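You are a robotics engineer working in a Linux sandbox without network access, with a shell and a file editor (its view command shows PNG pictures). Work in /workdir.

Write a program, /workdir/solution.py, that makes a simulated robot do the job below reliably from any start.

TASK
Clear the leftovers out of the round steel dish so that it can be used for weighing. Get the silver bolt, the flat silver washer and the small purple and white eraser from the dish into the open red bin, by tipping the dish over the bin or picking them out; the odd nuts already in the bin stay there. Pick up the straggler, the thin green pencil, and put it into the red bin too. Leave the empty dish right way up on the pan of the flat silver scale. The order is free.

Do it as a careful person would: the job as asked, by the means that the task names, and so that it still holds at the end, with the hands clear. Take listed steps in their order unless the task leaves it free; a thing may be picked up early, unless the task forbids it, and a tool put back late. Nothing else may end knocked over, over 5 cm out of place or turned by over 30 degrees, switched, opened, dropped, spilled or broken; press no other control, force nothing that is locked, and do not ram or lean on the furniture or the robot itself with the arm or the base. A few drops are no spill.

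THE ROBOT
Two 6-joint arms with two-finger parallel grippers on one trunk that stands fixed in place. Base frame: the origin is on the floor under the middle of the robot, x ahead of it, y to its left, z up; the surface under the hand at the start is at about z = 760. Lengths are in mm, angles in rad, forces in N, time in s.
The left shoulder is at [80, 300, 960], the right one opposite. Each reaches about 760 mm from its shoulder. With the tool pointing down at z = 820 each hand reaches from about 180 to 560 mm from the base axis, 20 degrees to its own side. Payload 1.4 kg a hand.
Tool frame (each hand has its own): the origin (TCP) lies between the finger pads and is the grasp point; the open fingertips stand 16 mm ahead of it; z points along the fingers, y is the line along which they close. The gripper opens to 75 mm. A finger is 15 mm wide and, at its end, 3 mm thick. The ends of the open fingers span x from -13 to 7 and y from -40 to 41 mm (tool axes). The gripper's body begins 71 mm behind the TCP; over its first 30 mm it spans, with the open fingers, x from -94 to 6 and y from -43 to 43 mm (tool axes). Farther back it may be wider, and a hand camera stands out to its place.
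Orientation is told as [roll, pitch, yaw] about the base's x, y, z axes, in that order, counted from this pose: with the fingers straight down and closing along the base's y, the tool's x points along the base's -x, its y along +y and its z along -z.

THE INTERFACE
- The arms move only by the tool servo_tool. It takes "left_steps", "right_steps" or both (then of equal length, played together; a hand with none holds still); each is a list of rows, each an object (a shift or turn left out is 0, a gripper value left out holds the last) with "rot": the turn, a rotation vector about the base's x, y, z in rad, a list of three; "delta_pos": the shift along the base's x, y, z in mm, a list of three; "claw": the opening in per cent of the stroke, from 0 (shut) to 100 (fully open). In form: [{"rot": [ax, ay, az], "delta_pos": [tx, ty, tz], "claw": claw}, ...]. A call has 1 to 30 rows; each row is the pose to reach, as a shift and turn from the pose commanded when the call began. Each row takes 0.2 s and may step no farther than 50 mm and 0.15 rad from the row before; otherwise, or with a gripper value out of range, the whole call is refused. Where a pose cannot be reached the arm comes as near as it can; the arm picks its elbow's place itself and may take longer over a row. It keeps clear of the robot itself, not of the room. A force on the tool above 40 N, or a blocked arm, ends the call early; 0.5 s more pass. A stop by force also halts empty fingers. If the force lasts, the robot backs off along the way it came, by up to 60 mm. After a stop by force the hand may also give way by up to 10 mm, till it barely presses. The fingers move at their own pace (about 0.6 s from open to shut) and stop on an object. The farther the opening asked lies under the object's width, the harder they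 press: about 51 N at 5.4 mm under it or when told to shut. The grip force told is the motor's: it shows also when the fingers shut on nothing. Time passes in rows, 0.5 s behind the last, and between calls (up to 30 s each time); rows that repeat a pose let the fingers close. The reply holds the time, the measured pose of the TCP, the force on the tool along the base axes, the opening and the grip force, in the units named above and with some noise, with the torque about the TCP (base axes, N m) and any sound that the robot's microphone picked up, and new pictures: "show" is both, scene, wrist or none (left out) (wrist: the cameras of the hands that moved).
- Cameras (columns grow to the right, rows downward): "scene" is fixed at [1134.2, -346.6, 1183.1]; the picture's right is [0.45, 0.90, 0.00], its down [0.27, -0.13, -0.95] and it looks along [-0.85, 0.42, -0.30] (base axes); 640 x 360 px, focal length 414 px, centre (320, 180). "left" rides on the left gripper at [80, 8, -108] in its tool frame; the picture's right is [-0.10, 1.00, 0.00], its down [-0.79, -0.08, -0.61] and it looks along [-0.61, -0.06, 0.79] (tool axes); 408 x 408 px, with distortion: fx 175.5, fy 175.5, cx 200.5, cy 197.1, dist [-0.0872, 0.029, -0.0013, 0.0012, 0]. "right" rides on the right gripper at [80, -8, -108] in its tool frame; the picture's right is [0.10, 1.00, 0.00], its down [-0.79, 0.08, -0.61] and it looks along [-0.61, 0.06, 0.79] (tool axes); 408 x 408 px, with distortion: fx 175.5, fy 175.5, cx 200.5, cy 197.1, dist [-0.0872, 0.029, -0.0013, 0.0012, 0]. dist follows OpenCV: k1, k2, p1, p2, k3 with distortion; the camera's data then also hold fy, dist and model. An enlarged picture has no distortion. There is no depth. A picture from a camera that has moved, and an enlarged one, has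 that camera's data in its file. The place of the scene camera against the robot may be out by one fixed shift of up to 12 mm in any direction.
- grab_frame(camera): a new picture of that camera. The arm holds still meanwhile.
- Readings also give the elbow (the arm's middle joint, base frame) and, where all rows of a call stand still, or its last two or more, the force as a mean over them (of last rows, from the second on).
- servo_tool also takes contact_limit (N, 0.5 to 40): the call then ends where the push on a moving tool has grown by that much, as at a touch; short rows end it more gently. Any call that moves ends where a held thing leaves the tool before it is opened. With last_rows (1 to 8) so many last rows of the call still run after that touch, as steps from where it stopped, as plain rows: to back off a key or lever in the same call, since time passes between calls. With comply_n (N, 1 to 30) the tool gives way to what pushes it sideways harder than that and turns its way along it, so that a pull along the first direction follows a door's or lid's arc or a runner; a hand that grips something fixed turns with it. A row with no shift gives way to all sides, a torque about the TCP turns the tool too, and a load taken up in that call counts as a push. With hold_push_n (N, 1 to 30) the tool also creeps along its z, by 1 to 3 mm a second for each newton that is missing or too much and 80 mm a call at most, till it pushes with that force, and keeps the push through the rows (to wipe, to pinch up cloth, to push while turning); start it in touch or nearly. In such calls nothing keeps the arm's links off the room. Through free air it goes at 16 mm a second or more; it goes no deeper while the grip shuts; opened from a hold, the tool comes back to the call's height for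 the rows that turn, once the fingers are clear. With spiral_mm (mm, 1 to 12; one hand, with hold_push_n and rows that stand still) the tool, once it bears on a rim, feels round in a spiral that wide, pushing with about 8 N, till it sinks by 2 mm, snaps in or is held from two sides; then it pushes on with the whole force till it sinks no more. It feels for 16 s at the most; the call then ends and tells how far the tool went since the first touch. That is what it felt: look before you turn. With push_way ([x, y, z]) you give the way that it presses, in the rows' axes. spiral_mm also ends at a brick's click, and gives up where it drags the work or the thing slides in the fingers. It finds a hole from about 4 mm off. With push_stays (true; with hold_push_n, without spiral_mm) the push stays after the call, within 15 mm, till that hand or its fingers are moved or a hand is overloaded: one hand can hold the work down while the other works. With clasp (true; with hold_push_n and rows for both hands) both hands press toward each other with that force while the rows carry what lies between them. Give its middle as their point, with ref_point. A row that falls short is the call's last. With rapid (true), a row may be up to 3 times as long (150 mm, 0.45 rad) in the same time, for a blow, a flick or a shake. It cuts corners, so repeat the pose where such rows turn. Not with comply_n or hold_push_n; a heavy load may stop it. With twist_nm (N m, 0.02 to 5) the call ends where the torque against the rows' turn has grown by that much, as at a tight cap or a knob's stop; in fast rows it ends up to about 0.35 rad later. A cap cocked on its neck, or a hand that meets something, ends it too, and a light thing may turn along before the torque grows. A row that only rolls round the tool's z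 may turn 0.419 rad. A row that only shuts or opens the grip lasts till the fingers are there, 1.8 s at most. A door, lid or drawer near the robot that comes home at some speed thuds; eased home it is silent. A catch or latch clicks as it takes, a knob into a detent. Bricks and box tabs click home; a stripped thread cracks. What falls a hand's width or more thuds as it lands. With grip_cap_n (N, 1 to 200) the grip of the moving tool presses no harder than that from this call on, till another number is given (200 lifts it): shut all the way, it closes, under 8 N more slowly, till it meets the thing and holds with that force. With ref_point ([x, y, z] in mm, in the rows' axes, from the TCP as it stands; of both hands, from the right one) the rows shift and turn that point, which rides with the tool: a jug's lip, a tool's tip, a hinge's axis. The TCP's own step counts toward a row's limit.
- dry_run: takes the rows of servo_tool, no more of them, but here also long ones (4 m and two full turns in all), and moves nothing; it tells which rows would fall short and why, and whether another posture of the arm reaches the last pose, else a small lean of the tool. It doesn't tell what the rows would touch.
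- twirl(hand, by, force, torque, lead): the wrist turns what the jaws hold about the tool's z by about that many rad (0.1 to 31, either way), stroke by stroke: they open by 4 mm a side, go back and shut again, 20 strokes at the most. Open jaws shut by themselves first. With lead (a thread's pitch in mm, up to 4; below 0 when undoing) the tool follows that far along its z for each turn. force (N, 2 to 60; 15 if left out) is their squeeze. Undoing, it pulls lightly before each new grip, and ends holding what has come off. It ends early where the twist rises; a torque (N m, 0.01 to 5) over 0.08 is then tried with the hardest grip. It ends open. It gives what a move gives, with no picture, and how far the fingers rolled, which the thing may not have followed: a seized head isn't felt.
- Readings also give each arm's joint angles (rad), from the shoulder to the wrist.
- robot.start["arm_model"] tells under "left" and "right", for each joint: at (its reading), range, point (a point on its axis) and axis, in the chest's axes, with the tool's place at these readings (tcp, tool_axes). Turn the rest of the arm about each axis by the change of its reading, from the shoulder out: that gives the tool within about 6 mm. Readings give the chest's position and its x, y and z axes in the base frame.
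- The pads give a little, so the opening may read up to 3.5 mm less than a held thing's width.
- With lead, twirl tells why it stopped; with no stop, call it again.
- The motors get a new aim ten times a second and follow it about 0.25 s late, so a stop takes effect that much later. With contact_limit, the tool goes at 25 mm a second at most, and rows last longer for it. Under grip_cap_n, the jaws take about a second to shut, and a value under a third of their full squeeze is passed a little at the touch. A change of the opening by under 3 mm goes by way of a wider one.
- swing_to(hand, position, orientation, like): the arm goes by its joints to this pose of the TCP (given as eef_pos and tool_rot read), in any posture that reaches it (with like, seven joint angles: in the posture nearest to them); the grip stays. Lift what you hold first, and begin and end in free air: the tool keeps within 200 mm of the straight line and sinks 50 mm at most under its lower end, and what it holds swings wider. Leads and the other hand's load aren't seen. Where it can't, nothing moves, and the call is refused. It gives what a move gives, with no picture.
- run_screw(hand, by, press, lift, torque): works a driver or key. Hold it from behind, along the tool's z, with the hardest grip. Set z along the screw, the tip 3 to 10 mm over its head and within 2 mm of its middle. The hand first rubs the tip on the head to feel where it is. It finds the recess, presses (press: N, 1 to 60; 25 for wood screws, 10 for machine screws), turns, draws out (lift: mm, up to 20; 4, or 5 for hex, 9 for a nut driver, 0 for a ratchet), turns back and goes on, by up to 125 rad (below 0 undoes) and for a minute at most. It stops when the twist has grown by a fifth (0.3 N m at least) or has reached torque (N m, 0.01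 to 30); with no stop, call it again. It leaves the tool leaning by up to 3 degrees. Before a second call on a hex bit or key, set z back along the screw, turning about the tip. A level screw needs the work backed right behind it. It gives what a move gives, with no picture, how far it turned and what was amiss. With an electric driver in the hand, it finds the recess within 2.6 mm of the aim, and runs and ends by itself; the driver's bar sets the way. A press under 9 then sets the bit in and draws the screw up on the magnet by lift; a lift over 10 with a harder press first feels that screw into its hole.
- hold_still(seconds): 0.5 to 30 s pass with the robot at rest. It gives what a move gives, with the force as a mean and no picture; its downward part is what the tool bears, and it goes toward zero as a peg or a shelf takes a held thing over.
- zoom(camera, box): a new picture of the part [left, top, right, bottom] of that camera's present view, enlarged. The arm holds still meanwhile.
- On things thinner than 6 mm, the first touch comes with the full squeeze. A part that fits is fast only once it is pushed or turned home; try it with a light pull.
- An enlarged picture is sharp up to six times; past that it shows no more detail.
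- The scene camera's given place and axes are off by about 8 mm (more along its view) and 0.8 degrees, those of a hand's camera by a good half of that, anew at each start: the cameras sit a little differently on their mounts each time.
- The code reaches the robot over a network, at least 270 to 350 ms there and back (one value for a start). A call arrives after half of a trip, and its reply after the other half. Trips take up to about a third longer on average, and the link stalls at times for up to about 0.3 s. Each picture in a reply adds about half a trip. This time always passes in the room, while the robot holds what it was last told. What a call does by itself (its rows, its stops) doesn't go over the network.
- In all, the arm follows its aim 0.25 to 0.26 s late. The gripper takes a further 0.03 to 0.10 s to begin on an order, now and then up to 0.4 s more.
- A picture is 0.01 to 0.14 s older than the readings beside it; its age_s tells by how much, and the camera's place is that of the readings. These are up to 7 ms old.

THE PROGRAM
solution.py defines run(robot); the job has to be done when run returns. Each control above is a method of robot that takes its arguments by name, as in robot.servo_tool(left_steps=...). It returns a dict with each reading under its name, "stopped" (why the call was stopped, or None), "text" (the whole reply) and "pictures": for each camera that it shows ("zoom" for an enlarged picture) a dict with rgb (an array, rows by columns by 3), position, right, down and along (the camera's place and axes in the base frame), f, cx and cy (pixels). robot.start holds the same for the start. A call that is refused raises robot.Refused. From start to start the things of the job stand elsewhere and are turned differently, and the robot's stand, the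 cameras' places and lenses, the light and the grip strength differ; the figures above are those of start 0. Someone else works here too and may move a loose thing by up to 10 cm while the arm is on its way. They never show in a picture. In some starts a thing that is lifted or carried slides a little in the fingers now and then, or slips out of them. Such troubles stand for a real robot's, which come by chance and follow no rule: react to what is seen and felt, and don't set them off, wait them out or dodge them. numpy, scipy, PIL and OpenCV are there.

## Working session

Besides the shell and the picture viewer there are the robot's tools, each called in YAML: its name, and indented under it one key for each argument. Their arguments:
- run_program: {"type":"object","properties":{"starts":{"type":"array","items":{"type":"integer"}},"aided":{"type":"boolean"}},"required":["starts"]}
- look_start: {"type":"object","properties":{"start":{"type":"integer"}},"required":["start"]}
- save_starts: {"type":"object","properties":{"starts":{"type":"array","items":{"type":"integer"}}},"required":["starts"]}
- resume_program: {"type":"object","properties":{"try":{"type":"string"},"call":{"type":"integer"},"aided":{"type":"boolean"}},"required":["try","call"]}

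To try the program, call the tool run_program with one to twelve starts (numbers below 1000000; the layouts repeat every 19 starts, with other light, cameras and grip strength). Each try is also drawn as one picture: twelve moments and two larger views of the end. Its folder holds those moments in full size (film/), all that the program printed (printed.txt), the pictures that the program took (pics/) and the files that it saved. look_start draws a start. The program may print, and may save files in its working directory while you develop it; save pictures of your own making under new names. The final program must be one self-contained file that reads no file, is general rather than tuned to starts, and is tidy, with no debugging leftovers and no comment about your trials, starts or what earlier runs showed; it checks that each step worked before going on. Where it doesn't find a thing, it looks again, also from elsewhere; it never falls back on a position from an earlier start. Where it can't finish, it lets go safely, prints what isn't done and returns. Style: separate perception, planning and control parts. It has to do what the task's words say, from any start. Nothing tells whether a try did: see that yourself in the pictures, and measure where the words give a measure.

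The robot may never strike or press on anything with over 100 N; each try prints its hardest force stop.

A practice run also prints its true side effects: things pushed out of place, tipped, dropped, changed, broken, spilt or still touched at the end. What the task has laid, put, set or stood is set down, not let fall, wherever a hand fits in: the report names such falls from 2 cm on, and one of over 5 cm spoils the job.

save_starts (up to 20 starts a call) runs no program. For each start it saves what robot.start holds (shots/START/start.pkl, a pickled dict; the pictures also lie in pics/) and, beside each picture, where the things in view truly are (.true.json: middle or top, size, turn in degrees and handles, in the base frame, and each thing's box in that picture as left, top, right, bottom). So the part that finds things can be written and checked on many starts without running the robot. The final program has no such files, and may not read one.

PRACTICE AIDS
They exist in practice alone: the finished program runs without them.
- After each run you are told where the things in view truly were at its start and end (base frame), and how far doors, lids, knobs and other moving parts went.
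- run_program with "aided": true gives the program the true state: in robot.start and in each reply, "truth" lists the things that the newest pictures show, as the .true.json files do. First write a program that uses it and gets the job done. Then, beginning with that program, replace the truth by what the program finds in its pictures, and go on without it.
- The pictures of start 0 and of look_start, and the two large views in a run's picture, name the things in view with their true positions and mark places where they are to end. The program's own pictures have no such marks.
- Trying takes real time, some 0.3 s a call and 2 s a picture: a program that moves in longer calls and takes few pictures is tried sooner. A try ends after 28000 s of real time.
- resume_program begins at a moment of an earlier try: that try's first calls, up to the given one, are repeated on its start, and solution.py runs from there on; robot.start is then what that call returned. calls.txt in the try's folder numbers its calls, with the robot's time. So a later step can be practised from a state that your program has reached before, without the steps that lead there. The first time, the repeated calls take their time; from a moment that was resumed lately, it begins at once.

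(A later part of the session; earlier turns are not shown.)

View /workdir/v/a.png

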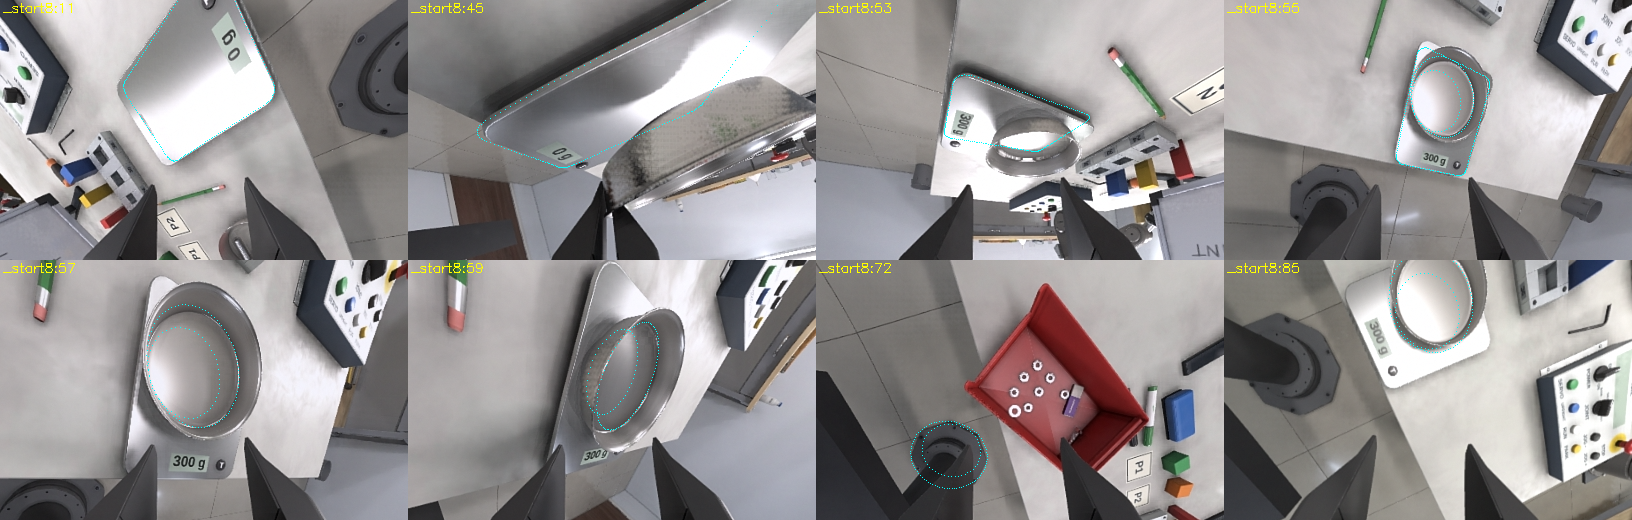

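```bash
cd /workdir && wc -l src/*.py && cat src/a_head.py src/b_geom.py src/c_things.py src/d_view.py
```

```text
   14 src/a_head.py
  161 src/b_geom.py
   66 src/c_things.py
  167 src/d_view.py
  361 src/e_shapes.py
   42 src/f_eyes.py
  331 src/p_plan.py
  150 src/r_control.py
  448 src/s_job.py
 1740 total
"""Empty the steel dish and the stray pencil into the red bin, and stand the dish on the scale.

Parts: geometry and kinematics, perception, planning, control, and the job itself.
Lengths are in mm and angles in rad. A pose is a 4 x 4 matrix in the base frame.
"""
import itertools

import cv2
import numpy as np
from scipy import ndimage
from scipy.optimize import least_squares
from scipy.spatial.transform import Rotation

HANDS = ("left", "right")


# ======================================================================================
# Geometry and kinematics
# ======================================================================================

UP = np.array([0.0, 0.0, 1.0])
TOOL_DOWN = np.diag([-1.0, 1.0, -1.0])


def unit(v):
    v = np.asarray(v, float)
    return v / np.maximum(np.linalg.norm(v, axis=-1, keepdims=True), 1e-9)


def wrap(angle):
    return (angle + np.pi) % (2 * np.pi) - np.pi


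def heading(angle):
    return np.stack([np.cos(angle), np.sin(angle), np.zeros_like(angle, float)], axis=-1)


def turn(vector):
    """The rotation matrix of a rotation vector (or of many)."""
    vector = np.asarray(vector, float)
    return Rotation.from_rotvec(vector.reshape(-1, 3)).as_matrix().reshape(vector.shape + (3,))


def grid(*values):
    """All combinations of the values, as one array for each."""
    return [a.ravel() for a in np.meshgrid(*[np.asarray(v, float) for v in values], indexing="ij")]


def about(axis, angles):
    return turn(np.asarray(axis, float) * np.asarray(angles, float)[..., None])


def turn_vector(matrix):
    return Rotation.from_matrix(matrix).as_rotvec()


def pose(position=(0, 0, 0), axes=np.eye(3)):
    position, axes = np.asarray(position, float), np.asarray(axes, float)
    out = np.zeros(np.broadcast_shapes(position.shape[:-1], axes.shape[:-2]) + (4, 4))
    out[..., :3, :3], out[..., :3, 3], out[..., 3, 3] = axes, position, 1.0
    return out


def flat_pose(x, y, z, yaw):
    return pose((x, y, z), turn(UP * yaw))


def yaw_of(frame):
    return np.arctan2(frame[..., 1, 0], frame[..., 0, 0])


def inverse(frame):
    back = np.swapaxes(frame[..., :3, :3], -1, -2)
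    return pose(-(back @ frame[..., :3, 3:])[..., 0], back)


def apply(frame, points):
    """Points (n x 3) given in a frame (or in each of many), in that frame's parent."""
    return np.asarray(points, float) @ np.swapaxes(frame[..., :3, :3], -1, -2) + frame[..., None, :3, 3]


def shifted(frame, by):
    out = np.array(frame, float)
    out[..., :3, 3] += by
    return out


def gap(a, b):
    """The distance and the angle between two poses."""
    return np.linalg.norm(a[:3, 3] - b[:3, 3]), np.linalg.norm(turn_vector(b[:3, :3] @ a[:3, :3].T))


def blend(a, b, step=25.0, angle_step=0.09):
    """Poses on the straight way from a (left out) to b."""
    distance, angle = gap(a, b)
    count = max(1, int(np.ceil(max(distance / step, angle / angle_step))))
    share = np.arange(1, count + 1)[:, None] / count
    spin = turn_vector(b[:3, :3] @ a[:3, :3].T)
    return pose(a[:3, 3] + share * (b[:3, 3] - a[:3, 3]), turn(share * spin) @ a[:3, :3])


class Arm:
    """Closed-form kinematics of one arm, built from the robot's own arm model.

    Its angles are: swing about the vertical, pitch of the upper arm, of the forearm and of the
    wrist (each against the link before), sideways bend of the wrist, and roll of the hand.
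    """

    JOINTS = [0, 1, 3, 4, 5, 6]

    def __init__(self, model, chest):
        point = np.array(model["point"])[self.JOINTS] + chest
        axis = np.array(model["axis"])[self.JOINTS]
        tool = pose(np.array(model["tcp"]) + chest, np.array(model["tool_axes"]).T)
        wrist = point[5] + axis[5] * np.dot(point[4] - point[5], axis[5])
        self.base = np.array([point[0, 0], point[0, 1], point[1, 2]])
        self.shoulder_out = np.linalg.norm(point[1, :2] - point[0, :2])
        self.links = [np.linalg.norm(b - a) for a, b in zip(point[1:4], [point[2], point[3], wrist])]
        self.wrist_in_tool = apply(inverse(tool), wrist[None])[0]
        now = self.inverse(tool)
        side = heading(now[0] + np.pi / 2)
        wrist_link = unit(wrist - point[3])
        own_axes = np.array([UP, side, side, side, np.cross(wrist_link, side), tool[:3, 2]])
        self.sign = np.sign(np.sum(own_axes * axis, axis=1))
        self.zero = now - self.sign * np.array(model["at"])[self.JOINTS]
        self.limits = np.sort(self.zero[:, None] + self.sign[:, None] * np.array(model["range"])[self.JOINTS], axis=1)

    def from_readings(self, joints):
        return self.zero + self.sign * np.asarray(joints)[self.JOINTS]

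    def inverse(self, tool):
        """The angles for tool poses; the elbow's is 0 (straight) where the pose is too far off."""
        wrist = tool[..., :3, :3] @ self.wrist_in_tool + tool[..., :3, 3] - self.base
        swing = np.arctan2(wrist[..., 1], wrist[..., 0])
        out, side = heading(swing), heading(swing + np.pi / 2)
        x, z = tool[..., :3, 0], tool[..., :3, 2]
        bend = np.arcsin(np.clip(np.sum(z * side, -1), -1, 1))
        pitch = np.arctan2(np.sum(z * out, -1), z[..., 2]) % (2 * np.pi)
        upper, fore, last = self.links
        ahead = np.hypot(wrist[..., 0], wrist[..., 1]) - self.shoulder_out - last * np.sin(pitch)
        above = wrist[..., 2] - last * np.cos(pitch)
        elbow = np.arccos(np.clip((ahead ** 2 + above ** 2 - upper ** 2 - fore ** 2) / (2 * upper * fore), -1, 1))
        shoulder = np.arctan2(ahead, above) - np.arctan2(fore * np.sin(elbow), upper + fore * np.cos(elbow))
        x_rest = np.cos(pitch)[..., None] * out - np.sin(pitch)[..., None] * UP
        roll = np.arctan2(np.sum(np.cross(x_rest, x) * z, -1), np.sum(x_rest * x, -1))
        return np.stack([swing, shoulder, elbow, wrap(pitch - shoulder - elbow), bend, roll], axis=-1)

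    def joints(self, q):
        """The places of the shoulder, the elbow, the wrist's first joint and the wrist's middle."""
        out = heading(q[..., 0])
        places = [self.base + self.shoulder_out * out]
        for length, pitch in zip(self.links, np.moveaxis(np.cumsum(q[..., 1:4], axis=-1), -1, 0)):
            places.append(places[-1] + length * (np.sin(pitch)[..., None] * out + np.cos(pitch)[..., None] * UP))
        return places

    def link_balls(self, q):
        """The centres and radii of balls that fill the links from the elbow to the wrist."""
        _, elbow, first, wrist = self.joints(q)
        motor = wrist + 68 * np.cross(unit(wrist - first), heading(q[..., 0] + np.pi / 2))
        centres = [elbow + share * (first - elbow) for share in (0, 0.3, 0.55, 0.8, 1)] + [wrist, motor]
        return np.stack(centres, axis=-2), np.array([50, 32, 32, 35, 46, 38, 38.0])

    def forward(self, q):
        out, side = heading(q[..., 0]), heading(q[..., 0] + np.pi / 2)
        pitch, bend, roll = np.sum(q[..., 1:4], axis=-1)[..., None], q[..., 4:5], q[..., 5:6]
        z = np.cos(bend) * (np.sin(pitch) * out + np.cos(pitch) * UP) + np.sin(bend) * side
        x_rest = np.cos(pitch) * out - np.sin(pitch) * UP
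        x = np.cos(roll) * x_rest + np.sin(roll) * np.cross(z, x_rest)
        axes = np.stack([x, np.cross(z, x), z], axis=-1)
        return pose(self.joints(q)[3] - axes @ self.wrist_in_tool, axes)

    def slack(self, q):
        """How far the angles stay from their limits, from a straight elbow and from a locked wrist."""
        to_limit = np.minimum(q - self.limits[:, 0], self.limits[:, 1] - q).min(axis=-1)
        return np.minimum(to_limit, np.minimum(q[..., 2] - 0.25, 1.5 - np.abs(q[..., 4])))


# ======================================================================================
# What the things and the hand are like
# ======================================================================================
# A thing's frame stands at the middle of its underside, with z up. The bin's low front and
# the scale's display face their frames' -y; the pencil lies along its frame's x.

TABLE = 760.0
DISH_RADIUS, DISH_HEIGHT = 74.0, 42.0
DISH_FLOOR_RADIUS, DISH_FLOOR = 61.0, 13.0
DISH_FLARE = np.radians(18)
DISH_WALL = np.array([-np.sin(DISH_FLARE), 0, -np.cos(DISH_FLARE)])
BIN_SIZE = np.array([150.0, 235.0, 125.0])
BIN_FRONT, BIN_WALL, BIN_TAPER = 66.0, 6.0, 4.0
SCALE_SIZE = np.array([170.0, 220.0, 18.0])
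SCALE_PAN = np.array([0.0, 18.0, 18.0])
PENCIL_LENGTH, PENCIL_RADIUS = 172.0, 4.0
FINGERTIP, STROKE = 16.0, 75.0


def ring(radius, height, count):
    return radius * heading(np.arange(count) * 2 * np.pi / count) + UP * height


def balls(points, radius):
    return np.column_stack([points, np.full(len(points), float(radius))])


def ball_row(a, b, count, radius):
    return balls(np.linspace(a, b, count), radius)


def finger_balls(opening):
    """Balls (x, y, z, radius) that fill both fingers, in the tool frame."""
    rows = []
    for z, back, radius, count in ((13, -7, 3, 3), (4, -15, 3.5, 4), (-6, -23, 4.5, 4), (-17, -31, 6, 4),
                                   (-30, -40, 8.5, 4), (-46, -55, 12, 4), (-60, -80, 13, 6)):
        for side in (-1, 1):
            y = side * (opening / 2 + radius)
            rows.append(ball_row((7 - radius, y, z), (back, y, z), count, radius))
    return np.vstack(rows)


PALM_BALLS = np.vstack(
    [ball_row((-4, y, -73), (-84, y, -73), 6, 12) for y in (-36, 36)]
    + [ball_row((x, -18, -73), (x, 18, -73), 3, 12) for x in (-4, -84)]
    + [ball_row((-44, 0, -105), (-44, 0, -165), 3, 33), balls([(-80, 0, -100)], 18)])
CAMERA_BALLS = np.vstack([ball_row((0, 0, -125), (70, 0, -120), 6, 12), balls([(88, -7, -118), (88, 7, -118)], 18)])
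BODY_BALLS = np.vstack([PALM_BALLS, CAMERA_BALLS])
THING_BALLS = {
    "dish": np.vstack([balls(ring(70, 38, 32), 5), balls(ring(58, 20, 20), 9), balls(ring(46, 7, 12), 7), balls(ring(22, 9, 5), 9)]),
    "pencil": ball_row((-82, 0, 4), (82, 0, 4), 22, PENCIL_RADIUS)}
THING_WEIGHTS = {"dish": 3.0, "pencil": 0.05}


def moved_balls(frame, shape):
    return np.column_stack([apply(frame, shape[:, :3]), shape[:, 3]])


OPENINGS, LIFT = {"dish": 26.0, "pencil": 28.0}, 70.0
GRIP_WIDTHS = {"dish": (1.0, 9.0), "pencil": (3.0, 11.0)}
KEY_POINTS = {
    "dish": ring(DISH_RADIUS + 15, 30, 16), "pencil": np.vstack([np.linspace((-105, y, 4), (105, y, 4), 8) for y in (-15, 15)]),
    "bin": np.column_stack(grid((-85, 0, 85), (-125, 0, 125), (10, 125))),
    "scale": np.column_stack(grid((-100, -50, 0, 50, 100), (-125, -60, 0, 60, 125), (18,)))}


# ======================================================================================
# Perception
# ======================================================================================

class Camera:
    """A pinhole camera with lens distortion; frame has x right, y down and z along the view."""

    def __init__(self, frame, focal, centre, size, distortion=None):
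        self.frame, self.focal, self.centre, self.size, self.distortion = frame, focal, centre, size, distortion

    @classmethod
    def of(cls, picture):
        axes = Rotation.from_matrix(np.column_stack([picture[k] for k in ("right", "down", "along")])).as_matrix()
        return cls(pose(picture["position"], axes), np.array([picture["f"], picture.get("fy", picture["f"])]),
                   np.array([picture["cx"], picture["cy"]]) - 0.5, np.array(picture["rgb"].shape[1::-1]), picture.get("dist"))

    def at(self, frame):
        return Camera(frame, self.focal, self.centre, self.size, self.distortion)

    @property
    def place(self):
        return self.frame[:3, 3]

    def bend(self, flat):
        if self.distortion is None:
            return flat
        k1, k2, p1, p2, k3 = self.distortion
        x, y = flat[..., 0], flat[..., 1]
        r2 = np.minimum(x * x + y * y, 6.0)
        gain = 1 + r2 * (k1 + r2 * (k2 + r2 * k3))
        return np.stack([x * gain + 2 * p1 * x * y + p2 * (r2 + 2 * x * x), y * gain + p1 * (r2 + 2 * y * y) + 2 * p2 * x * y], -1)

    def project(self, points):
        """Pixels of points; those behind the camera land far outside the picture."""
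        local = (points - self.place) @ self.frame[:3, :3]
        pixels = self.bend(local[..., :2] / np.maximum(local[..., 2:], 1.0)) * self.focal + self.centre
        return np.where(local[..., 2:] > 1.0, np.clip(pixels, -9000, 9000), -9000.0)

    def rays(self, pixels):
        bent = (np.asarray(pixels, float) - self.centre) / self.focal
        flat = bent.copy()
        for _ in range(10):
            flat += bent - self.bend(flat)
        return unit(np.concatenate([flat, np.ones_like(flat[..., :1])], axis=-1) @ self.frame[:3, :3].T)

    def on_level(self, pixels, height):
        """Where the pixels' rays meet a level plane."""
        rays = self.rays(pixels)
        return self.place + rays * ((height - self.place[2]) / np.minimum(rays[..., 2:], -0.02))

    def sees(self, pixels, border=0):
        return np.all((pixels >= border) & (pixels <= self.size - 1 - border), axis=-1)


def sample(image, pixels):
    """The image's values at pixels of any shape; 0 outside."""
    flat = np.asarray(pixels, np.float32).reshape(-1, 2)
    padded = np.pad(flat, ((0, -len(flat) % 1024), (0, 0))).reshape(-1, 1024, 2)
    values = cv2.remap(image, padded, None, cv2.INTER_LINEAR)
    return values.reshape((-1,) + image.shape[2:])[:len(flat)].reshape(np.shape(pixels)[:-1] + image.shape[2:])


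def free_mask(camera, solid_balls):
    """1 at the pixels where none of the balls is in the way, else 0."""
    hidden = np.zeros(camera.size[::-1], np.uint8)
    around = heading(np.arange(10) * np.pi / 5) @ camera.frame[:3, :3].T
    for *centre, radius in solid_balls:
        if (centre - camera.place) @ camera.frame[:3, 2] > radius + 8:
            outline = camera.project(centre + (radius + 3) * around)
            cv2.fillConvexPoly(hidden, cv2.convexHull(outline.astype(np.int32)), 1)
    return 1.0 - cv2.dilate(hidden, np.ones((5, 5), np.uint8)).astype(np.float32)


def doubled(vectors):
    """Plane vectors with their angles doubled, so that opposite ones become the same."""
    x, y = vectors[..., 0], vectors[..., 1]
    return np.stack([x * x - y * y, 2 * x * y], axis=-1)


def edge_directions(image, contrast):
    """The doubled normals of the image's edges; they are 1 long where an edge is clear."""
    slope = np.dstack([cv2.Sobel(image, cv2.CV_32F, 1, 0), cv2.Sobel(image, cv2.CV_32F, 0, 1)]) / 8
    return doubled(slope) / (np.sum(slope ** 2, axis=-1, keepdims=True) + contrast ** 2)


class View:
    """A picture with its camera, its colours made neutral and the robot's own parts masked out."""

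    def __init__(self, picture, camera, robot_balls, tool=None):
        self.camera, self.tool = camera, tool
        self.pivot = camera.place if tool is None else tool[:3, 3]
        self.tilt_doubt, self.height_doubt = (0.014, 10.0) if tool is None else (0.04, 7.0)
        self.free = free_mask(camera, robot_balls)
        rgb = cv2.GaussianBlur(picture["rgb"].astype(np.float32), (0, 0), 0.7)
        top, low = rgb.max(axis=2), rgb.min(axis=2)
        plain = (top > 70) & (top < 245) & (top - low < 0.25 * top)
        if plain.sum() > 500:
            rgb *= 1 / np.median(rgb[plain] / rgb[plain].mean(axis=1, keepdims=True), axis=0)
        r, g, b = np.moveaxis(rgb, -1, 0)
        self.rgb, self.grey = rgb, np.log(rgb.mean(axis=2) + 30)
        self.red = np.clip(((r - np.maximum(g, b)) / (r + 12) - 0.12) / 0.2, 0, 1) * (g - b < 0.3 * (r - b))
        self.red = self.red.astype(np.float32)
        self.green, self.tint = (g - np.maximum(r, b)) / (g + 15), (g - (r + b) / 2) / (g + 15)
        self.purple = ((np.minimum(b - g, 2.5 * (r - g)) / (b + 15) > 0.2) & (b > r)).astype(np.float32)
        self.edges = edge_directions(self.grey, 0.02) * self.free[..., None]
        self.fields = {}

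    def open_at(self, pixels):
        return sample(self.free, pixels) > 0.99

    def values(self, image, points):
        """The image's values at those of the points that are in sight."""
        pixels = self.camera.project(points)
        return sample(image, pixels)[self.open_at(pixels)]

    def edge_field(self, blur):
        """The edge directions, smoothed, less those of their wider surroundings."""
        if blur not in self.fields:
            self.fields[blur] = cv2.GaussianBlur(self.edges, (0, 0), blur) - 0.7 * cv2.GaussianBlur(self.edges, (0, 0), 3 * blur + 3)
        return self.fields[blur]

    def edge_map(self, height, low, high, cell):
        """The edge directions on a level plane, seen from above."""
        x, y = np.meshgrid(np.arange(low[0], high[0], cell), np.arange(low[1], high[1], cell))
        pixels = self.camera.project(np.stack([x, y, np.full_like(x, height)], axis=-1))
        usable = cv2.erode(self.open_at(pixels).astype(np.uint8), np.ones((5, 5), np.uint8))
        return edge_directions(cv2.GaussianBlur(sample(self.grey, pixels), (0, 0), 0.6), 0.025) * usable[..., None]

    def misread(self, tilt):
        """The shift of a thing's seeming pose when the camera is tilted against its reading (about x and y)."""
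        spin = turn(tilt @ np.eye(3)[:2])
        return pose(self.pivot - spin @ self.pivot, spin)


class Outline:
    """Points on a thing's edges, with the edges' directions, in the thing's frame."""

    def __init__(self, lines, step):
        pieces = [(a + share * (b - a), unit(b - a), number)
                  for number, line in enumerate(lines) for a, b in zip(np.array(line[:-1], float), np.array(line[1:], float))
                  for count in [max(1, round(np.linalg.norm(b - a) / step))] for share in (np.arange(count) + 0.5) / count]
        self.points, self.along, self.line = (np.array(part) for part in zip(*pieces))

    def seen_by(self, camera, frame, which=slice(None)):
        """The points' pixels and the edges' normals there."""
        pixels = camera.project(apply(frame, self.points[which]))
        along = unit(camera.project(apply(frame, self.points[which] + self.along[which])) - pixels)
        return pixels, np.stack([along[..., 1], -along[..., 0]], axis=-1)


def loop(points):
    return np.vstack([points, points[:1]])


def falling_edges(image, pixels, normals, reach):
    """How far along each normal the image falls off best, and how clearly (0 to 1)."""
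    steps = np.arange(-reach - 1.0, reach + 1.01, 0.5)
    along = normals[:, ::-1] * (1, -1)
    spots = pixels[:, None, None] + steps[:, None, None] * normals[:, None, None] + np.arange(-2, 3)[:, None] * along[:, None, None]
    profile = sample(image, spots).mean(axis=2)
    slope, steps = np.maximum(profile[:, :-4] - profile[:, 4:], 0) / 2, steps[2:-2]
    peak = np.pad((slope[:, 1:-1] >= slope[:, :-2]) & (slope[:, 1:-1] >= slope[:, 2:]), ((0, 0), (1, 1)))
    clarity = peak * slope / (slope + 0.1)
    best = np.argmax(clarity * np.exp(-0.5 * (steps / reach) ** 2), axis=1)
    return steps[best], clarity[np.arange(len(best)), best]
```

```bash
cd /workdir && cat src/e_shapes.py
```

```text
class Sighting:
    """A thing found in one view.

    frame is its level pose as the arm's readings would place it, tilt the turn by which the
    camera truly differs from its reading, support how much of the outline in view the picture
    bears out, and seen how much of the outline is in view.
    """

    def __init__(self, frame, support, seen, tilt=(0.0, 0.0)):
        self.frame, self.support, self.seen, self.tilt = frame, support, seen, -np.append(tilt, 0)

    @property
    def weight(self):
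        return self.support * min(1.0, self.seen / 0.7)

    def seeming(self, view):
        """The pose at which the thing shows to the view's camera."""
        return view.misread(-self.tilt[:2]) @ self.frame


def line_through(points):
    """The middle and the direction of the straight line that fits the points best."""
    middle = points.mean(axis=0)
    return middle, np.linalg.svd(points - middle, full_matrices=False)[2][0]


def nudged(frame, numbers):
    """A pose shifted by the first three numbers and turned about the vertical by the fourth."""
    return pose(frame[:3, 3] + numbers[..., :3], about(UP, numbers[..., 3]) @ frame[:3, :3])


class Shape:
    """How one kind of thing shows in a view. A kind gives rough guesses and fits a pose near each."""

    def find(self, view, height, low, high):
        """The best sighting of the thing standing at that height between two corners, or None."""
        fits = [self.fit(view, guess) for guess in self.guesses(view, height, np.asarray(low, float), np.asarray(high, float))]
        return max(filter(None, fits), key=lambda sighting: sighting.weight, default=None)


class SteelShape(Shape):
    """A thing that mirrors its surroundings. Poses are sampled to find the one that lies best on the edges."""

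    CELL, CLEAR = 3.0, 0.45

    def showing(self, view, frame):
        """Which points of the outline the thing itself does not hide."""
        return np.arange(len(self.outline.points))

    def search(self, view, place, spread):
        """The numbers, about spread from 0, for which place(numbers) fits best; the support; the share seen."""
        random, which = np.random.default_rng(0), self.showing(view, place(np.zeros(6)))
        draws = random.normal(size=(4000, 6))
        for blur, keep, jitter, step in ((3.5, 150, 0.25, 3), (2.5, 60, 0.12, 2), (1.5, 30, 0.06, 2), (1.0, 15, 0.03, 1), (1.0, 1, 0, 1)):
            pixels, normals = self.outline.seen_by(view.camera, place(draws * spread), which[::step])
            scores = np.sum(sample(view.edge_field(blur), pixels) * doubled(normals), axis=-1).mean(axis=-1)
            scores -= 0.002 * np.sum(draws ** 2, axis=1)
            best = np.argsort(-scores)[:keep]
            draws = np.vstack([draws[best], np.repeat(draws[best], 1200 // keep, axis=0) + jitter * random.normal(size=(1200, 6))])
        numbers, seen = draws[0] * spread, view.open_at(pixels[best[0]]).mean()
        return numbers, scores[best[0]] / self.CLEAR / max(seen, 0.3) * self.likeness(view, place(numbers)), seen

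    def fit(self, view, guess, reach=12.0):
        spread = np.array([reach, reach, view.height_doubt, self.YAW_DOUBT, view.tilt_doubt, view.tilt_doubt])
        numbers, support, seen = self.search(view, lambda numbers: view.misread(numbers[..., 4:]) @ nudged(guess, numbers), spread)
        return Sighting(nudged(guess, numbers), support, seen, numbers[4:])

    def votes(self, edges, frame):
        """How well the thing's top edge, turned and scaled by frame, fits the edge map at each cell."""
        points, along = self.top.points @ frame[:2].T / self.CELL, unit(self.top.along @ frame[:2].T)
        half = int(np.abs(points).max()) + 4
        kernel = np.zeros((2 * half + 1, 2 * half + 1, 2), np.float32)
        cells = np.round(points).astype(int) + half
        np.add.at(kernel, (cells[:, 1], cells[:, 0]), -doubled(along) / len(points))
        return sum(cv2.filter2D(part, -1, weights, borderType=cv2.BORDER_CONSTANT)
                   for part, weights in zip(cv2.split(edges), cv2.split(cv2.GaussianBlur(kernel, (0, 0), 0.9))))

    def peaks(self, votes, low, count):
        """The x, y and layer of the strongest separate peaks in a stack of vote maps."""
        best = votes.max(axis=0)
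        rows, columns = np.nonzero((best == ndimage.maximum_filter(best, 5)) & (best > 0.08))
        order = np.argsort(-best[rows, columns])[:count]
        return [(*(low + self.CELL * np.array([columns[i], rows[i]])), votes[:, rows[i], columns[i]].argmax()) for i in order]


def colourless_share(view, points):
    """The share of the visible points where the picture has hardly any colour and is not black."""
    colours = view.values(view.rgb, points)
    if len(colours) == 0:
        return 0.0
    return np.mean((np.ptp(colours, axis=1) < 0.25 * colours.max(axis=1)) & (colours.max(axis=1) > 35))


class DishShape(SteelShape):
    YAW_DOUBT = 0.0
    top = Outline([loop(ring(DISH_RADIUS, DISH_HEIGHT - 1, 144))], 20)
    outline = Outline([loop(ring(DISH_RADIUS, DISH_HEIGHT - 1, 72)), loop(ring(62, 9, 40)), loop(ring(63, 9, 40))], 20)

    def sight_lines(self, view, frame, points):
        """The ways from points of the dish to the camera, and how far from its axis they pass the rim's level."""
        to_eye = apply(inverse(frame), view.camera.place[None])[0] - points
        at_rim = points + to_eye * ((DISH_HEIGHT - points[..., 2:]) / np.maximum(to_eye[..., 2:], 1.0))
        return to_eye, np.hypot(at_rim[..., 0], at_rim[..., 1])

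    def showing(self, view, frame):
        """The rim, the floor's edge where it shows inside the rim, and the wall's foot where it shows outside."""
        points, line = self.outline.points, self.outline.line
        to_eye, radius = self.sight_lines(view, frame, points)
        facing = np.sum(to_eye * (unit(points * (1, 1, 0)) - UP * np.tan(DISH_FLARE)), axis=1) > 0
        return np.flatnonzero((line == 0) | ((line == 1) & (radius < DISH_RADIUS - 5)) | ((line == 2) & facing & (radius > DISH_RADIUS + 5)))

    def likeness(self, view, frame):
        inside = np.vstack([ring(radius, DISH_HEIGHT, 16) for radius in (30, 50, 65)])
        return np.clip(colourless_share(view, apply(frame, inside)) / 0.65, 0, 1)

    def guesses(self, view, height, low, high):
        edges = view.edge_map(height + DISH_HEIGHT, low - 90, high + 90, self.CELL)
        votes = np.array([self.votes(edges, np.eye(3) * size) for size in (0.93, 0.965, 1.0, 1.035, 1.07)])
        return [flat_pose(x, y, height, 0) for x, y, _ in self.peaks(votes, low - 90, 7)]

    def fit_held(self, view, grip):
        """How the dish hangs in the fingers, where it may have slid and swung, and how well the picture bears that out."""
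        def fit_near(start):
            def held(numbers):
                return pose(numbers[..., :3], turn(numbers[..., 3:])) @ inverse(start)

            numbers, support, seen = self.search(view, lambda numbers: view.tool @ held(numbers), np.array([4, 2, 4, 0.05, 0.08, 0.05]))
            return inverse(held(numbers)), support * min(1.0, seen / 0.6)

        at_tip = pose((0, 0, FINGERTIP))
        fits = [fit_near(shifted(grip, -slide * DISH_WALL) @ at_tip @ pose(axes=turn((0, swing, 0))) @ inverse(at_tip))
                for slide in (0, 9) for swing in (0, -0.2, 0.2, -0.4, 0.4)]
        return fit_near(max(fits, key=lambda fit: fit[1] - 0.15 * gap(fit[0], grip)[1])[0])

    def contents(self, view, frame):
        """The points, in the base frame, where something shows on the dish's floor."""
        floor = np.stack([*np.meshgrid(*[np.arange(-64.0, 65)] * 2), np.full((129, 129), DISH_FLOOR)], axis=-1)
        pixels = view.camera.project(apply(frame, floor))
        usable = view.open_at(pixels) & (self.sight_lines(view, frame, floor)[1] < DISH_RADIUS - 10) & (np.hypot(*floor.T[:2]) < 52)
        grey = sample(view.grey, pixels)
        detail = np.abs(cv2.GaussianBlur(grey, (0, 0), 1.0) - cv2.GaussianBlur(grey, (0, 0), 2.5))
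        return apply(frame, floor[usable & ((detail > 0.03) | (sample(view.purple, pixels) > 0.5))])


class ScaleShape(SteelShape):
    YAW_DOUBT = 0.05
    EDGE = loop(np.vstack([(SCALE_SIZE / (2, 2, 1) - (19, 19, 1)) * (x, y, 1) + 19 * heading((k + np.linspace(0, 1, 5)) * np.pi / 2)
                           for k, (x, y) in enumerate(((1, 1), (-1, 1), (-1, -1), (1, -1)))]))
    DISPLAY = loop(np.array([(-30, -99, 18), (30, -99, 18), (30, -75, 18), (-30, -75, 18)]))
    BUTTON = loop(ring(9, 20, 10) + (55, -87, 0))
    top = Outline([EDGE], 3)
    outline = Outline([EDGE, DISPLAY, BUTTON], 7)

    def likeness(self, view, frame):
        """The face is plain grey, with a greenish display at its front."""
        face = view.values(view.tint, apply(frame, np.column_stack(grid(np.linspace(-70, 70, 6), np.linspace(-65, 95, 7), (18,)))))
        display = view.values(view.tint, apply(frame, np.column_stack(grid(np.linspace(-25, 25, 8), (-94, -87, -80), (18,)))))
        if len(face) < 8:
            return 0.0
        marked = 0.8 if len(display) < 12 else np.clip(0.4 + (display.mean() - np.median(face)) / 0.04, 0.4, 1)
        return np.clip(np.mean(np.abs(face) < 0.05) / 0.85, 0, 1) ** 2 * marked

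    def guesses(self, view, height, low, high):
        edges = view.edge_map(height + SCALE_SIZE[2], low - 140, high + 140, self.CELL)
        layers = list(itertools.product(np.radians(np.arange(0, 180, 4)), (0.95, 1.0, 1.05)))
        votes = np.array([self.votes(edges, about(UP, yaw) * size) for yaw, size in layers])
        return [flat_pose(x, y, height, layers[layer][0] + flip) for x, y, layer in self.peaks(votes, low - 140, 5) for flip in (0, np.pi)]


class BinShape(Shape):
    """The bin is fitted by the outline of the red patch that it makes."""

    corners = np.array([(x * (BIN_SIZE[0] / 2 - BIN_TAPER * (1 - z)), y * (BIN_SIZE[1] / 2 - BIN_TAPER * (1 - z)), z * BIN_SIZE[2])
                        for x, y, z in itertools.product((-1, 1), (-1, 1), (0, 1))])
    lip = corners[[0, 4]] + (corners[[1, 5]] - corners[[0, 4]]) * BIN_FRONT / BIN_SIZE[2]
    outline = Outline([corners[[0, 1, 3, 7, 5, 4, 6, 2, 0, 4]], corners[[2, 3]], corners[[6, 7]], lip], 8)
    FACES = np.array([np.vstack([corners[[4, 0]], lip]), corners[[0, 1, 3, 2]], corners[[4, 5, 7, 6]],
                      corners[[2, 3, 7, 6]], corners[[0, 2, 6, 4]]])
    LABEL = np.array([[(-55, -116, 28), (55, -116, 28), (55, -116, 55), (-55, -116, 55)]], float)

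    def cover(self, camera, frame, faces, shrink=1):
        """The mask of the pixels that the faces fill, in a picture shrunk by that much."""
        mask = np.zeros(camera.size[::-1] // shrink, np.uint8)
        share = np.arange(4)[:, None] / 4
        rims = (faces[:, :, None] * (1 - share) + np.roll(faces, -1, axis=1)[:, :, None] * share).reshape(len(faces), -1, 3)
        for rim in camera.project(apply(frame, rims)):
            rim = rim[rim[:, 0] > -9000]
            if len(rim) > 2:
                cv2.fillPoly(mask, [np.round((rim + 0.5) / shrink * 4 - 2).astype(np.int32)], 1, shift=2)
        return mask

    def red_patch(self, view):
        """The large red patches and the mask of usable pixels, both at half size."""
        free = cv2.resize(view.free, None, fx=0.5, fy=0.5, interpolation=cv2.INTER_AREA) > 0.99
        red = cv2.resize(view.red, None, fx=0.5, fy=0.5, interpolation=cv2.INTER_AREA) > 0.5
        labels, count = ndimage.label(ndimage.binary_dilation(red, iterations=2))
        sizes = np.bincount(labels[red], minlength=count + 1)
        return red & free & (sizes[labels] >= max(0.15 * sizes.max(), 60)), free

    def overlap(self, view, frame, red, free):
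        """How well the red patch and the bin at that pose cover each other, from 0 to 1."""
        cover = self.cover(view.camera, frame, self.FACES, 2)
        if apply(inverse(frame), view.camera.place[None])[0, 1] < -BIN_SIZE[1] / 2:
            cover &= 1 - self.cover(view.camera, frame, self.LABEL, 2)
        cover = (cover > 0) & free
        return (cover & red).sum() / max((cover | red).sum(), 1)

    def shows_inside(self, view, frame, mask):
        """How many pixels of a mask lie within the bin's opening."""
        return int(np.sum((mask > 0.5) & (view.free > 0) & (self.cover(view.camera, frame, self.corners[None, [1, 3, 7, 5]]) > 0)))

    def guesses(self, view, height, low, high):
        red, free = self.red_patch(view)
        if red.sum() < 150:
            return []
        middle = view.camera.on_level(2 * np.argwhere(red).mean(axis=0)[::-1], height + 60)
        found = []
        for yaw in np.radians(np.arange(0, 360, 30)):
            state = np.array([middle[0], middle[1], yaw])
            score = self.overlap(view, flat_pose(*state[:2], height, yaw), red, free)
            for size in (32, 16, 8, 4):
                for _ in range(4):
                    trials = state + np.vstack([np.eye(3), -np.eye(3)]) * (size, size, size / 130)
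                    scores = [self.overlap(view, flat_pose(x, y, height, angle), red, free) for x, y, angle in trials]
                    if max(scores) <= score:
                        break
                    state, score = trials[np.argmax(scores)], max(scores)
            found.append((score, state))
        found.sort(key=lambda entry: -entry[0])
        frames = [flat_pose(x, y, height, yaw) for _, (x, y, yaw) in found[:4]]
        return frames + [frames[0] @ flat_pose(0, 0, 0, np.pi)]

    def match(self, view, frame, reach):
        """The points on the bin's contour, where the picture shows them, their normals, clarity and share."""
        pixels, normals = self.outline.seen_by(view.camera, frame)
        cover = self.cover(view.camera, frame, self.FACES).astype(np.float32)
        inward = sample(cover, pixels + 3 * normals) - sample(cover, pixels - 3 * normals)
        contour, normals = np.abs(inward) > 0.7, -normals * np.sign(inward)[:, None]
        which = np.flatnonzero(contour & view.open_at(pixels + (reach + 1) * normals) & view.open_at(pixels - (reach + 1) * normals))
        if len(which) < 12:
            return None
        offset, clarity = falling_edges(view.red, pixels[which], normals[which], reach)
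        seen = len(which) / (contour.sum() + np.sum(~view.camera.sees(pixels, 3)) / 2)
        return which, pixels[which] + offset[:, None] * normals[which], normals[which], clarity, seen

    def fit(self, view, guess):
        """Draws the contour from a guess onto the nearest edges of the red."""
        def place(numbers):
            return view.misread(numbers[..., 4:]) @ nudged(guess, numbers)

        doubt = np.array([40, 40, view.height_doubt, 0.3, view.tilt_doubt, view.tilt_doubt])
        numbers, probes = np.zeros(6), np.vstack([np.zeros(6), np.diag(doubt * 1e-3)])
        for reach in (9, 6, 6, 4, 3, 2, 2):
            matched = self.match(view, place(numbers), reach)
            if matched is None:
                return None
            which, found, normals, clarity, seen = matched
            for _ in range(3):
                misses = np.sum((view.camera.project(apply(place(numbers + probes), self.outline.points[which])) - found) * normals, -1)
                slopes = (misses[1:] - misses[0]).T * 1e3
                weights = clarity ** 2 / (1 + (misses[0] / max(0.8, reach / 3)) ** 2) * min(1, 40 / len(which)) / max(0.6, reach / 5) ** 2
                normal = slopes.T @ (weights[:, None] * slopes) + np.eye(6)
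                numbers = numbers - doubt * np.linalg.solve(normal, slopes.T @ (weights * misses[0]) + numbers / doubt)
        support = np.mean(np.minimum(clarity / 0.6, 1) * np.exp(-0.5 * misses[0] ** 2)) - 0.004 * np.sum((numbers / doubt) ** 2)
        likeness = np.clip(self.overlap(view, place(numbers), *self.red_patch(view)) / 0.95, 0, 1) ** 3
        return Sighting(nudged(guess, numbers), support * likeness, seen, numbers[4:])


class PencilShape(Shape):
    """The pencil shows as a thin green line with a wooden point at one end, a ferrule at the other."""

    GREEN_LENGTH, GREEN_OFFSET = 128.0, 5.0

    def guesses(self, view, height, low, high):
        labels, _ = ndimage.label((view.green > 0.085) & (view.free > 0), np.ones((3, 3)))
        for number in np.flatnonzero(np.bincount(labels.ravel())[1:] >= 20) + 1:
            points = view.camera.on_level(np.argwhere(labels == number)[:, ::-1], height + PENCIL_RADIUS)
            middle, along = line_through(points)
            if np.all(middle[:2] > low - 60) and np.all(middle[:2] < high + 60):
                yield flat_pose(*middle[:2], height, np.arctan2(along[1], along[0]))

    def strip(self, view, middle, along, steps):
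        """The greenness across the line at each step along it, and where the line is in view."""
        spine = middle + steps[:, None] * along
        pixels = view.camera.project(spine)
        run = unit(view.camera.project(spine + along) - pixels)
        depth = np.maximum((spine - view.camera.place) @ view.camera.frame[:3, 2], 30)
        across = run[:, ::-1] * (1, -1) * np.maximum(view.camera.focal[0] * PENCIL_RADIUS / depth, 1.5)[:, None]
        spots = pixels[:, None] + np.linspace(-4, 4, 17)[:, None] * across[:, None]
        return spots, sample(view.green, spots), view.open_at(pixels)

    def fit(self, view, guess):
        middle, along, height = guess[:3, 3] + UP * PENCIL_RADIUS, guess[:3, 0], guess[2, 3]
        steps = np.arange(-180.0, 181.0, 2.0)
        for _ in range(3):
            spots, green, in_view = self.strip(view, middle, along, steps)
            core, flanks = green[:, 6:11].max(axis=1), np.maximum(green[:, :2].mean(axis=1), green[:, -2:].mean(axis=1))
            thin = in_view & (core > 0.07) & (core > flanks + 0.06)
            if thin.sum() < 8:
                return None
            thin &= core > 0.4 * np.median(core[thin])
            runs, _ = ndimage.label(ndimage.binary_closing(thin, np.ones(21)))
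            thin &= runs == np.bincount(runs[thin]).argmax()
            if thin.sum() < 8:
                return None
            weights = np.maximum(green[thin, 3:14] - 0.4 * core[thin, None], 0)
            centres = np.sum(spots[thin, 3:14] * weights[..., None], axis=1) / weights.sum(axis=1)[:, None]
            points = view.camera.on_level(centres, height + PENCIL_RADIUS)
            middle, along = line_through(points)
        first, last = np.sort((points - middle) @ along)[[0, -1]] + (-1, 1)
        beyond = view.camera.project(middle + np.array([first - np.arange(3, 11, 2), last + np.arange(3, 11, 2)])[..., None] * along)
        ends = view.open_at(beyond).all(axis=1)
        colours = sample(view.rgb, beyond).mean(axis=1)
        wooden = (colours[:, 0] - colours[:, 2]) / (colours[:, 0] + 15)
        length, doubt = last - first, 0.2 if view.tool is None else 0.35
        if ends.all():
            centre, point_ahead = (first + last) / 2, wooden[1] > wooden[0]
            support = np.exp(-0.5 * (np.log(length / self.GREEN_LENGTH) / doubt) ** 2)
        else:
            centre = first + self.GREEN_LENGTH / 2 if ends[0] else last - self.GREEN_LENGTH / 2 if ends[1] else 0.0
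            point_ahead = wooden[0] < 0.15 if ends[0] else wooden[1] > 0.15
            support = np.exp(-0.5 * (np.log(max(length / self.GREEN_LENGTH, 1)) / doubt) ** 2) * min(1.0, length / 50)
        middle = middle + centre * along
        along = along if point_ahead else -along
        x, y, _ = middle - self.GREEN_OFFSET * along
        evenness = np.clip(2.6 * thin.sum() / (np.ptp(steps[thin]) + 2), 0, 1)
        return Sighting(flat_pose(x, y, height, np.arctan2(along[1], along[0])), support * evenness, (0.3, 0.5, 1.0)[ends.sum()])


SHAPES = {"bin": BinShape(), "dish": DishShape(), "scale": ScaleShape(), "pencil": PencilShape()}


def find_fingertips(picture, expected):
    """The pixels of the two open fingertips near the expected ones, or None if they don't stand out."""
    rows, columns = np.mgrid[-20:41, -30:31] / 2.0
    bright = cv2.resize(np.log(picture["rgb"].max(axis=2).astype(np.float32) + 10), None, fx=2, fy=2, interpolation=cv2.INTER_CUBIC)
    tips = []
    for outward, (column, row) in zip((-1, 1), np.round(2 * expected).astype(int)):
        wedge = (rows > 0) & (outward * columns > -1 - 0.15 * rows) & (outward * columns < 1 + 0.6 * rows)
        window = np.minimum(bright[row - 70:row + 91, column - 80:column + 81], np.float32(np.log(140)))
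        scores = cv2.matchTemplate(window, cv2.GaussianBlur(1 - wedge.astype(np.float32), (0, 0), 1.5), cv2.TM_CCOEFF_NORMED)
        _, best, _, (right, down) = cv2.minMaxLoc(scores)
        if best < 0.85:
            return None
        tips.append((np.array([column + right - 50, row + down - 50]) - 0.5) / 2)
    return np.array(tips)


def mount_error(picture, tool):
    """How far a hand camera truly sits from its given place (tool axes), told by the open fingertips."""
    camera = Camera.of(picture)
    camera = camera.at(inverse(tool) @ camera.frame)
    tips = np.array([(8.0, side * (STROKE / 2 + 1.5), FINGERTIP - 2) for side in (-1, 1)])
    pixels = find_fingertips(picture, camera.project(tips))
    if pixels is None:
        return None
    across = np.array([np.eye(3) - np.outer(ray, ray) for ray in camera.rays(pixels)])
    error = np.linalg.solve(across.sum(axis=0), np.einsum("nij,nj->i", across, tips - camera.place))
    return error if np.linalg.norm(error) < 25 else None
```

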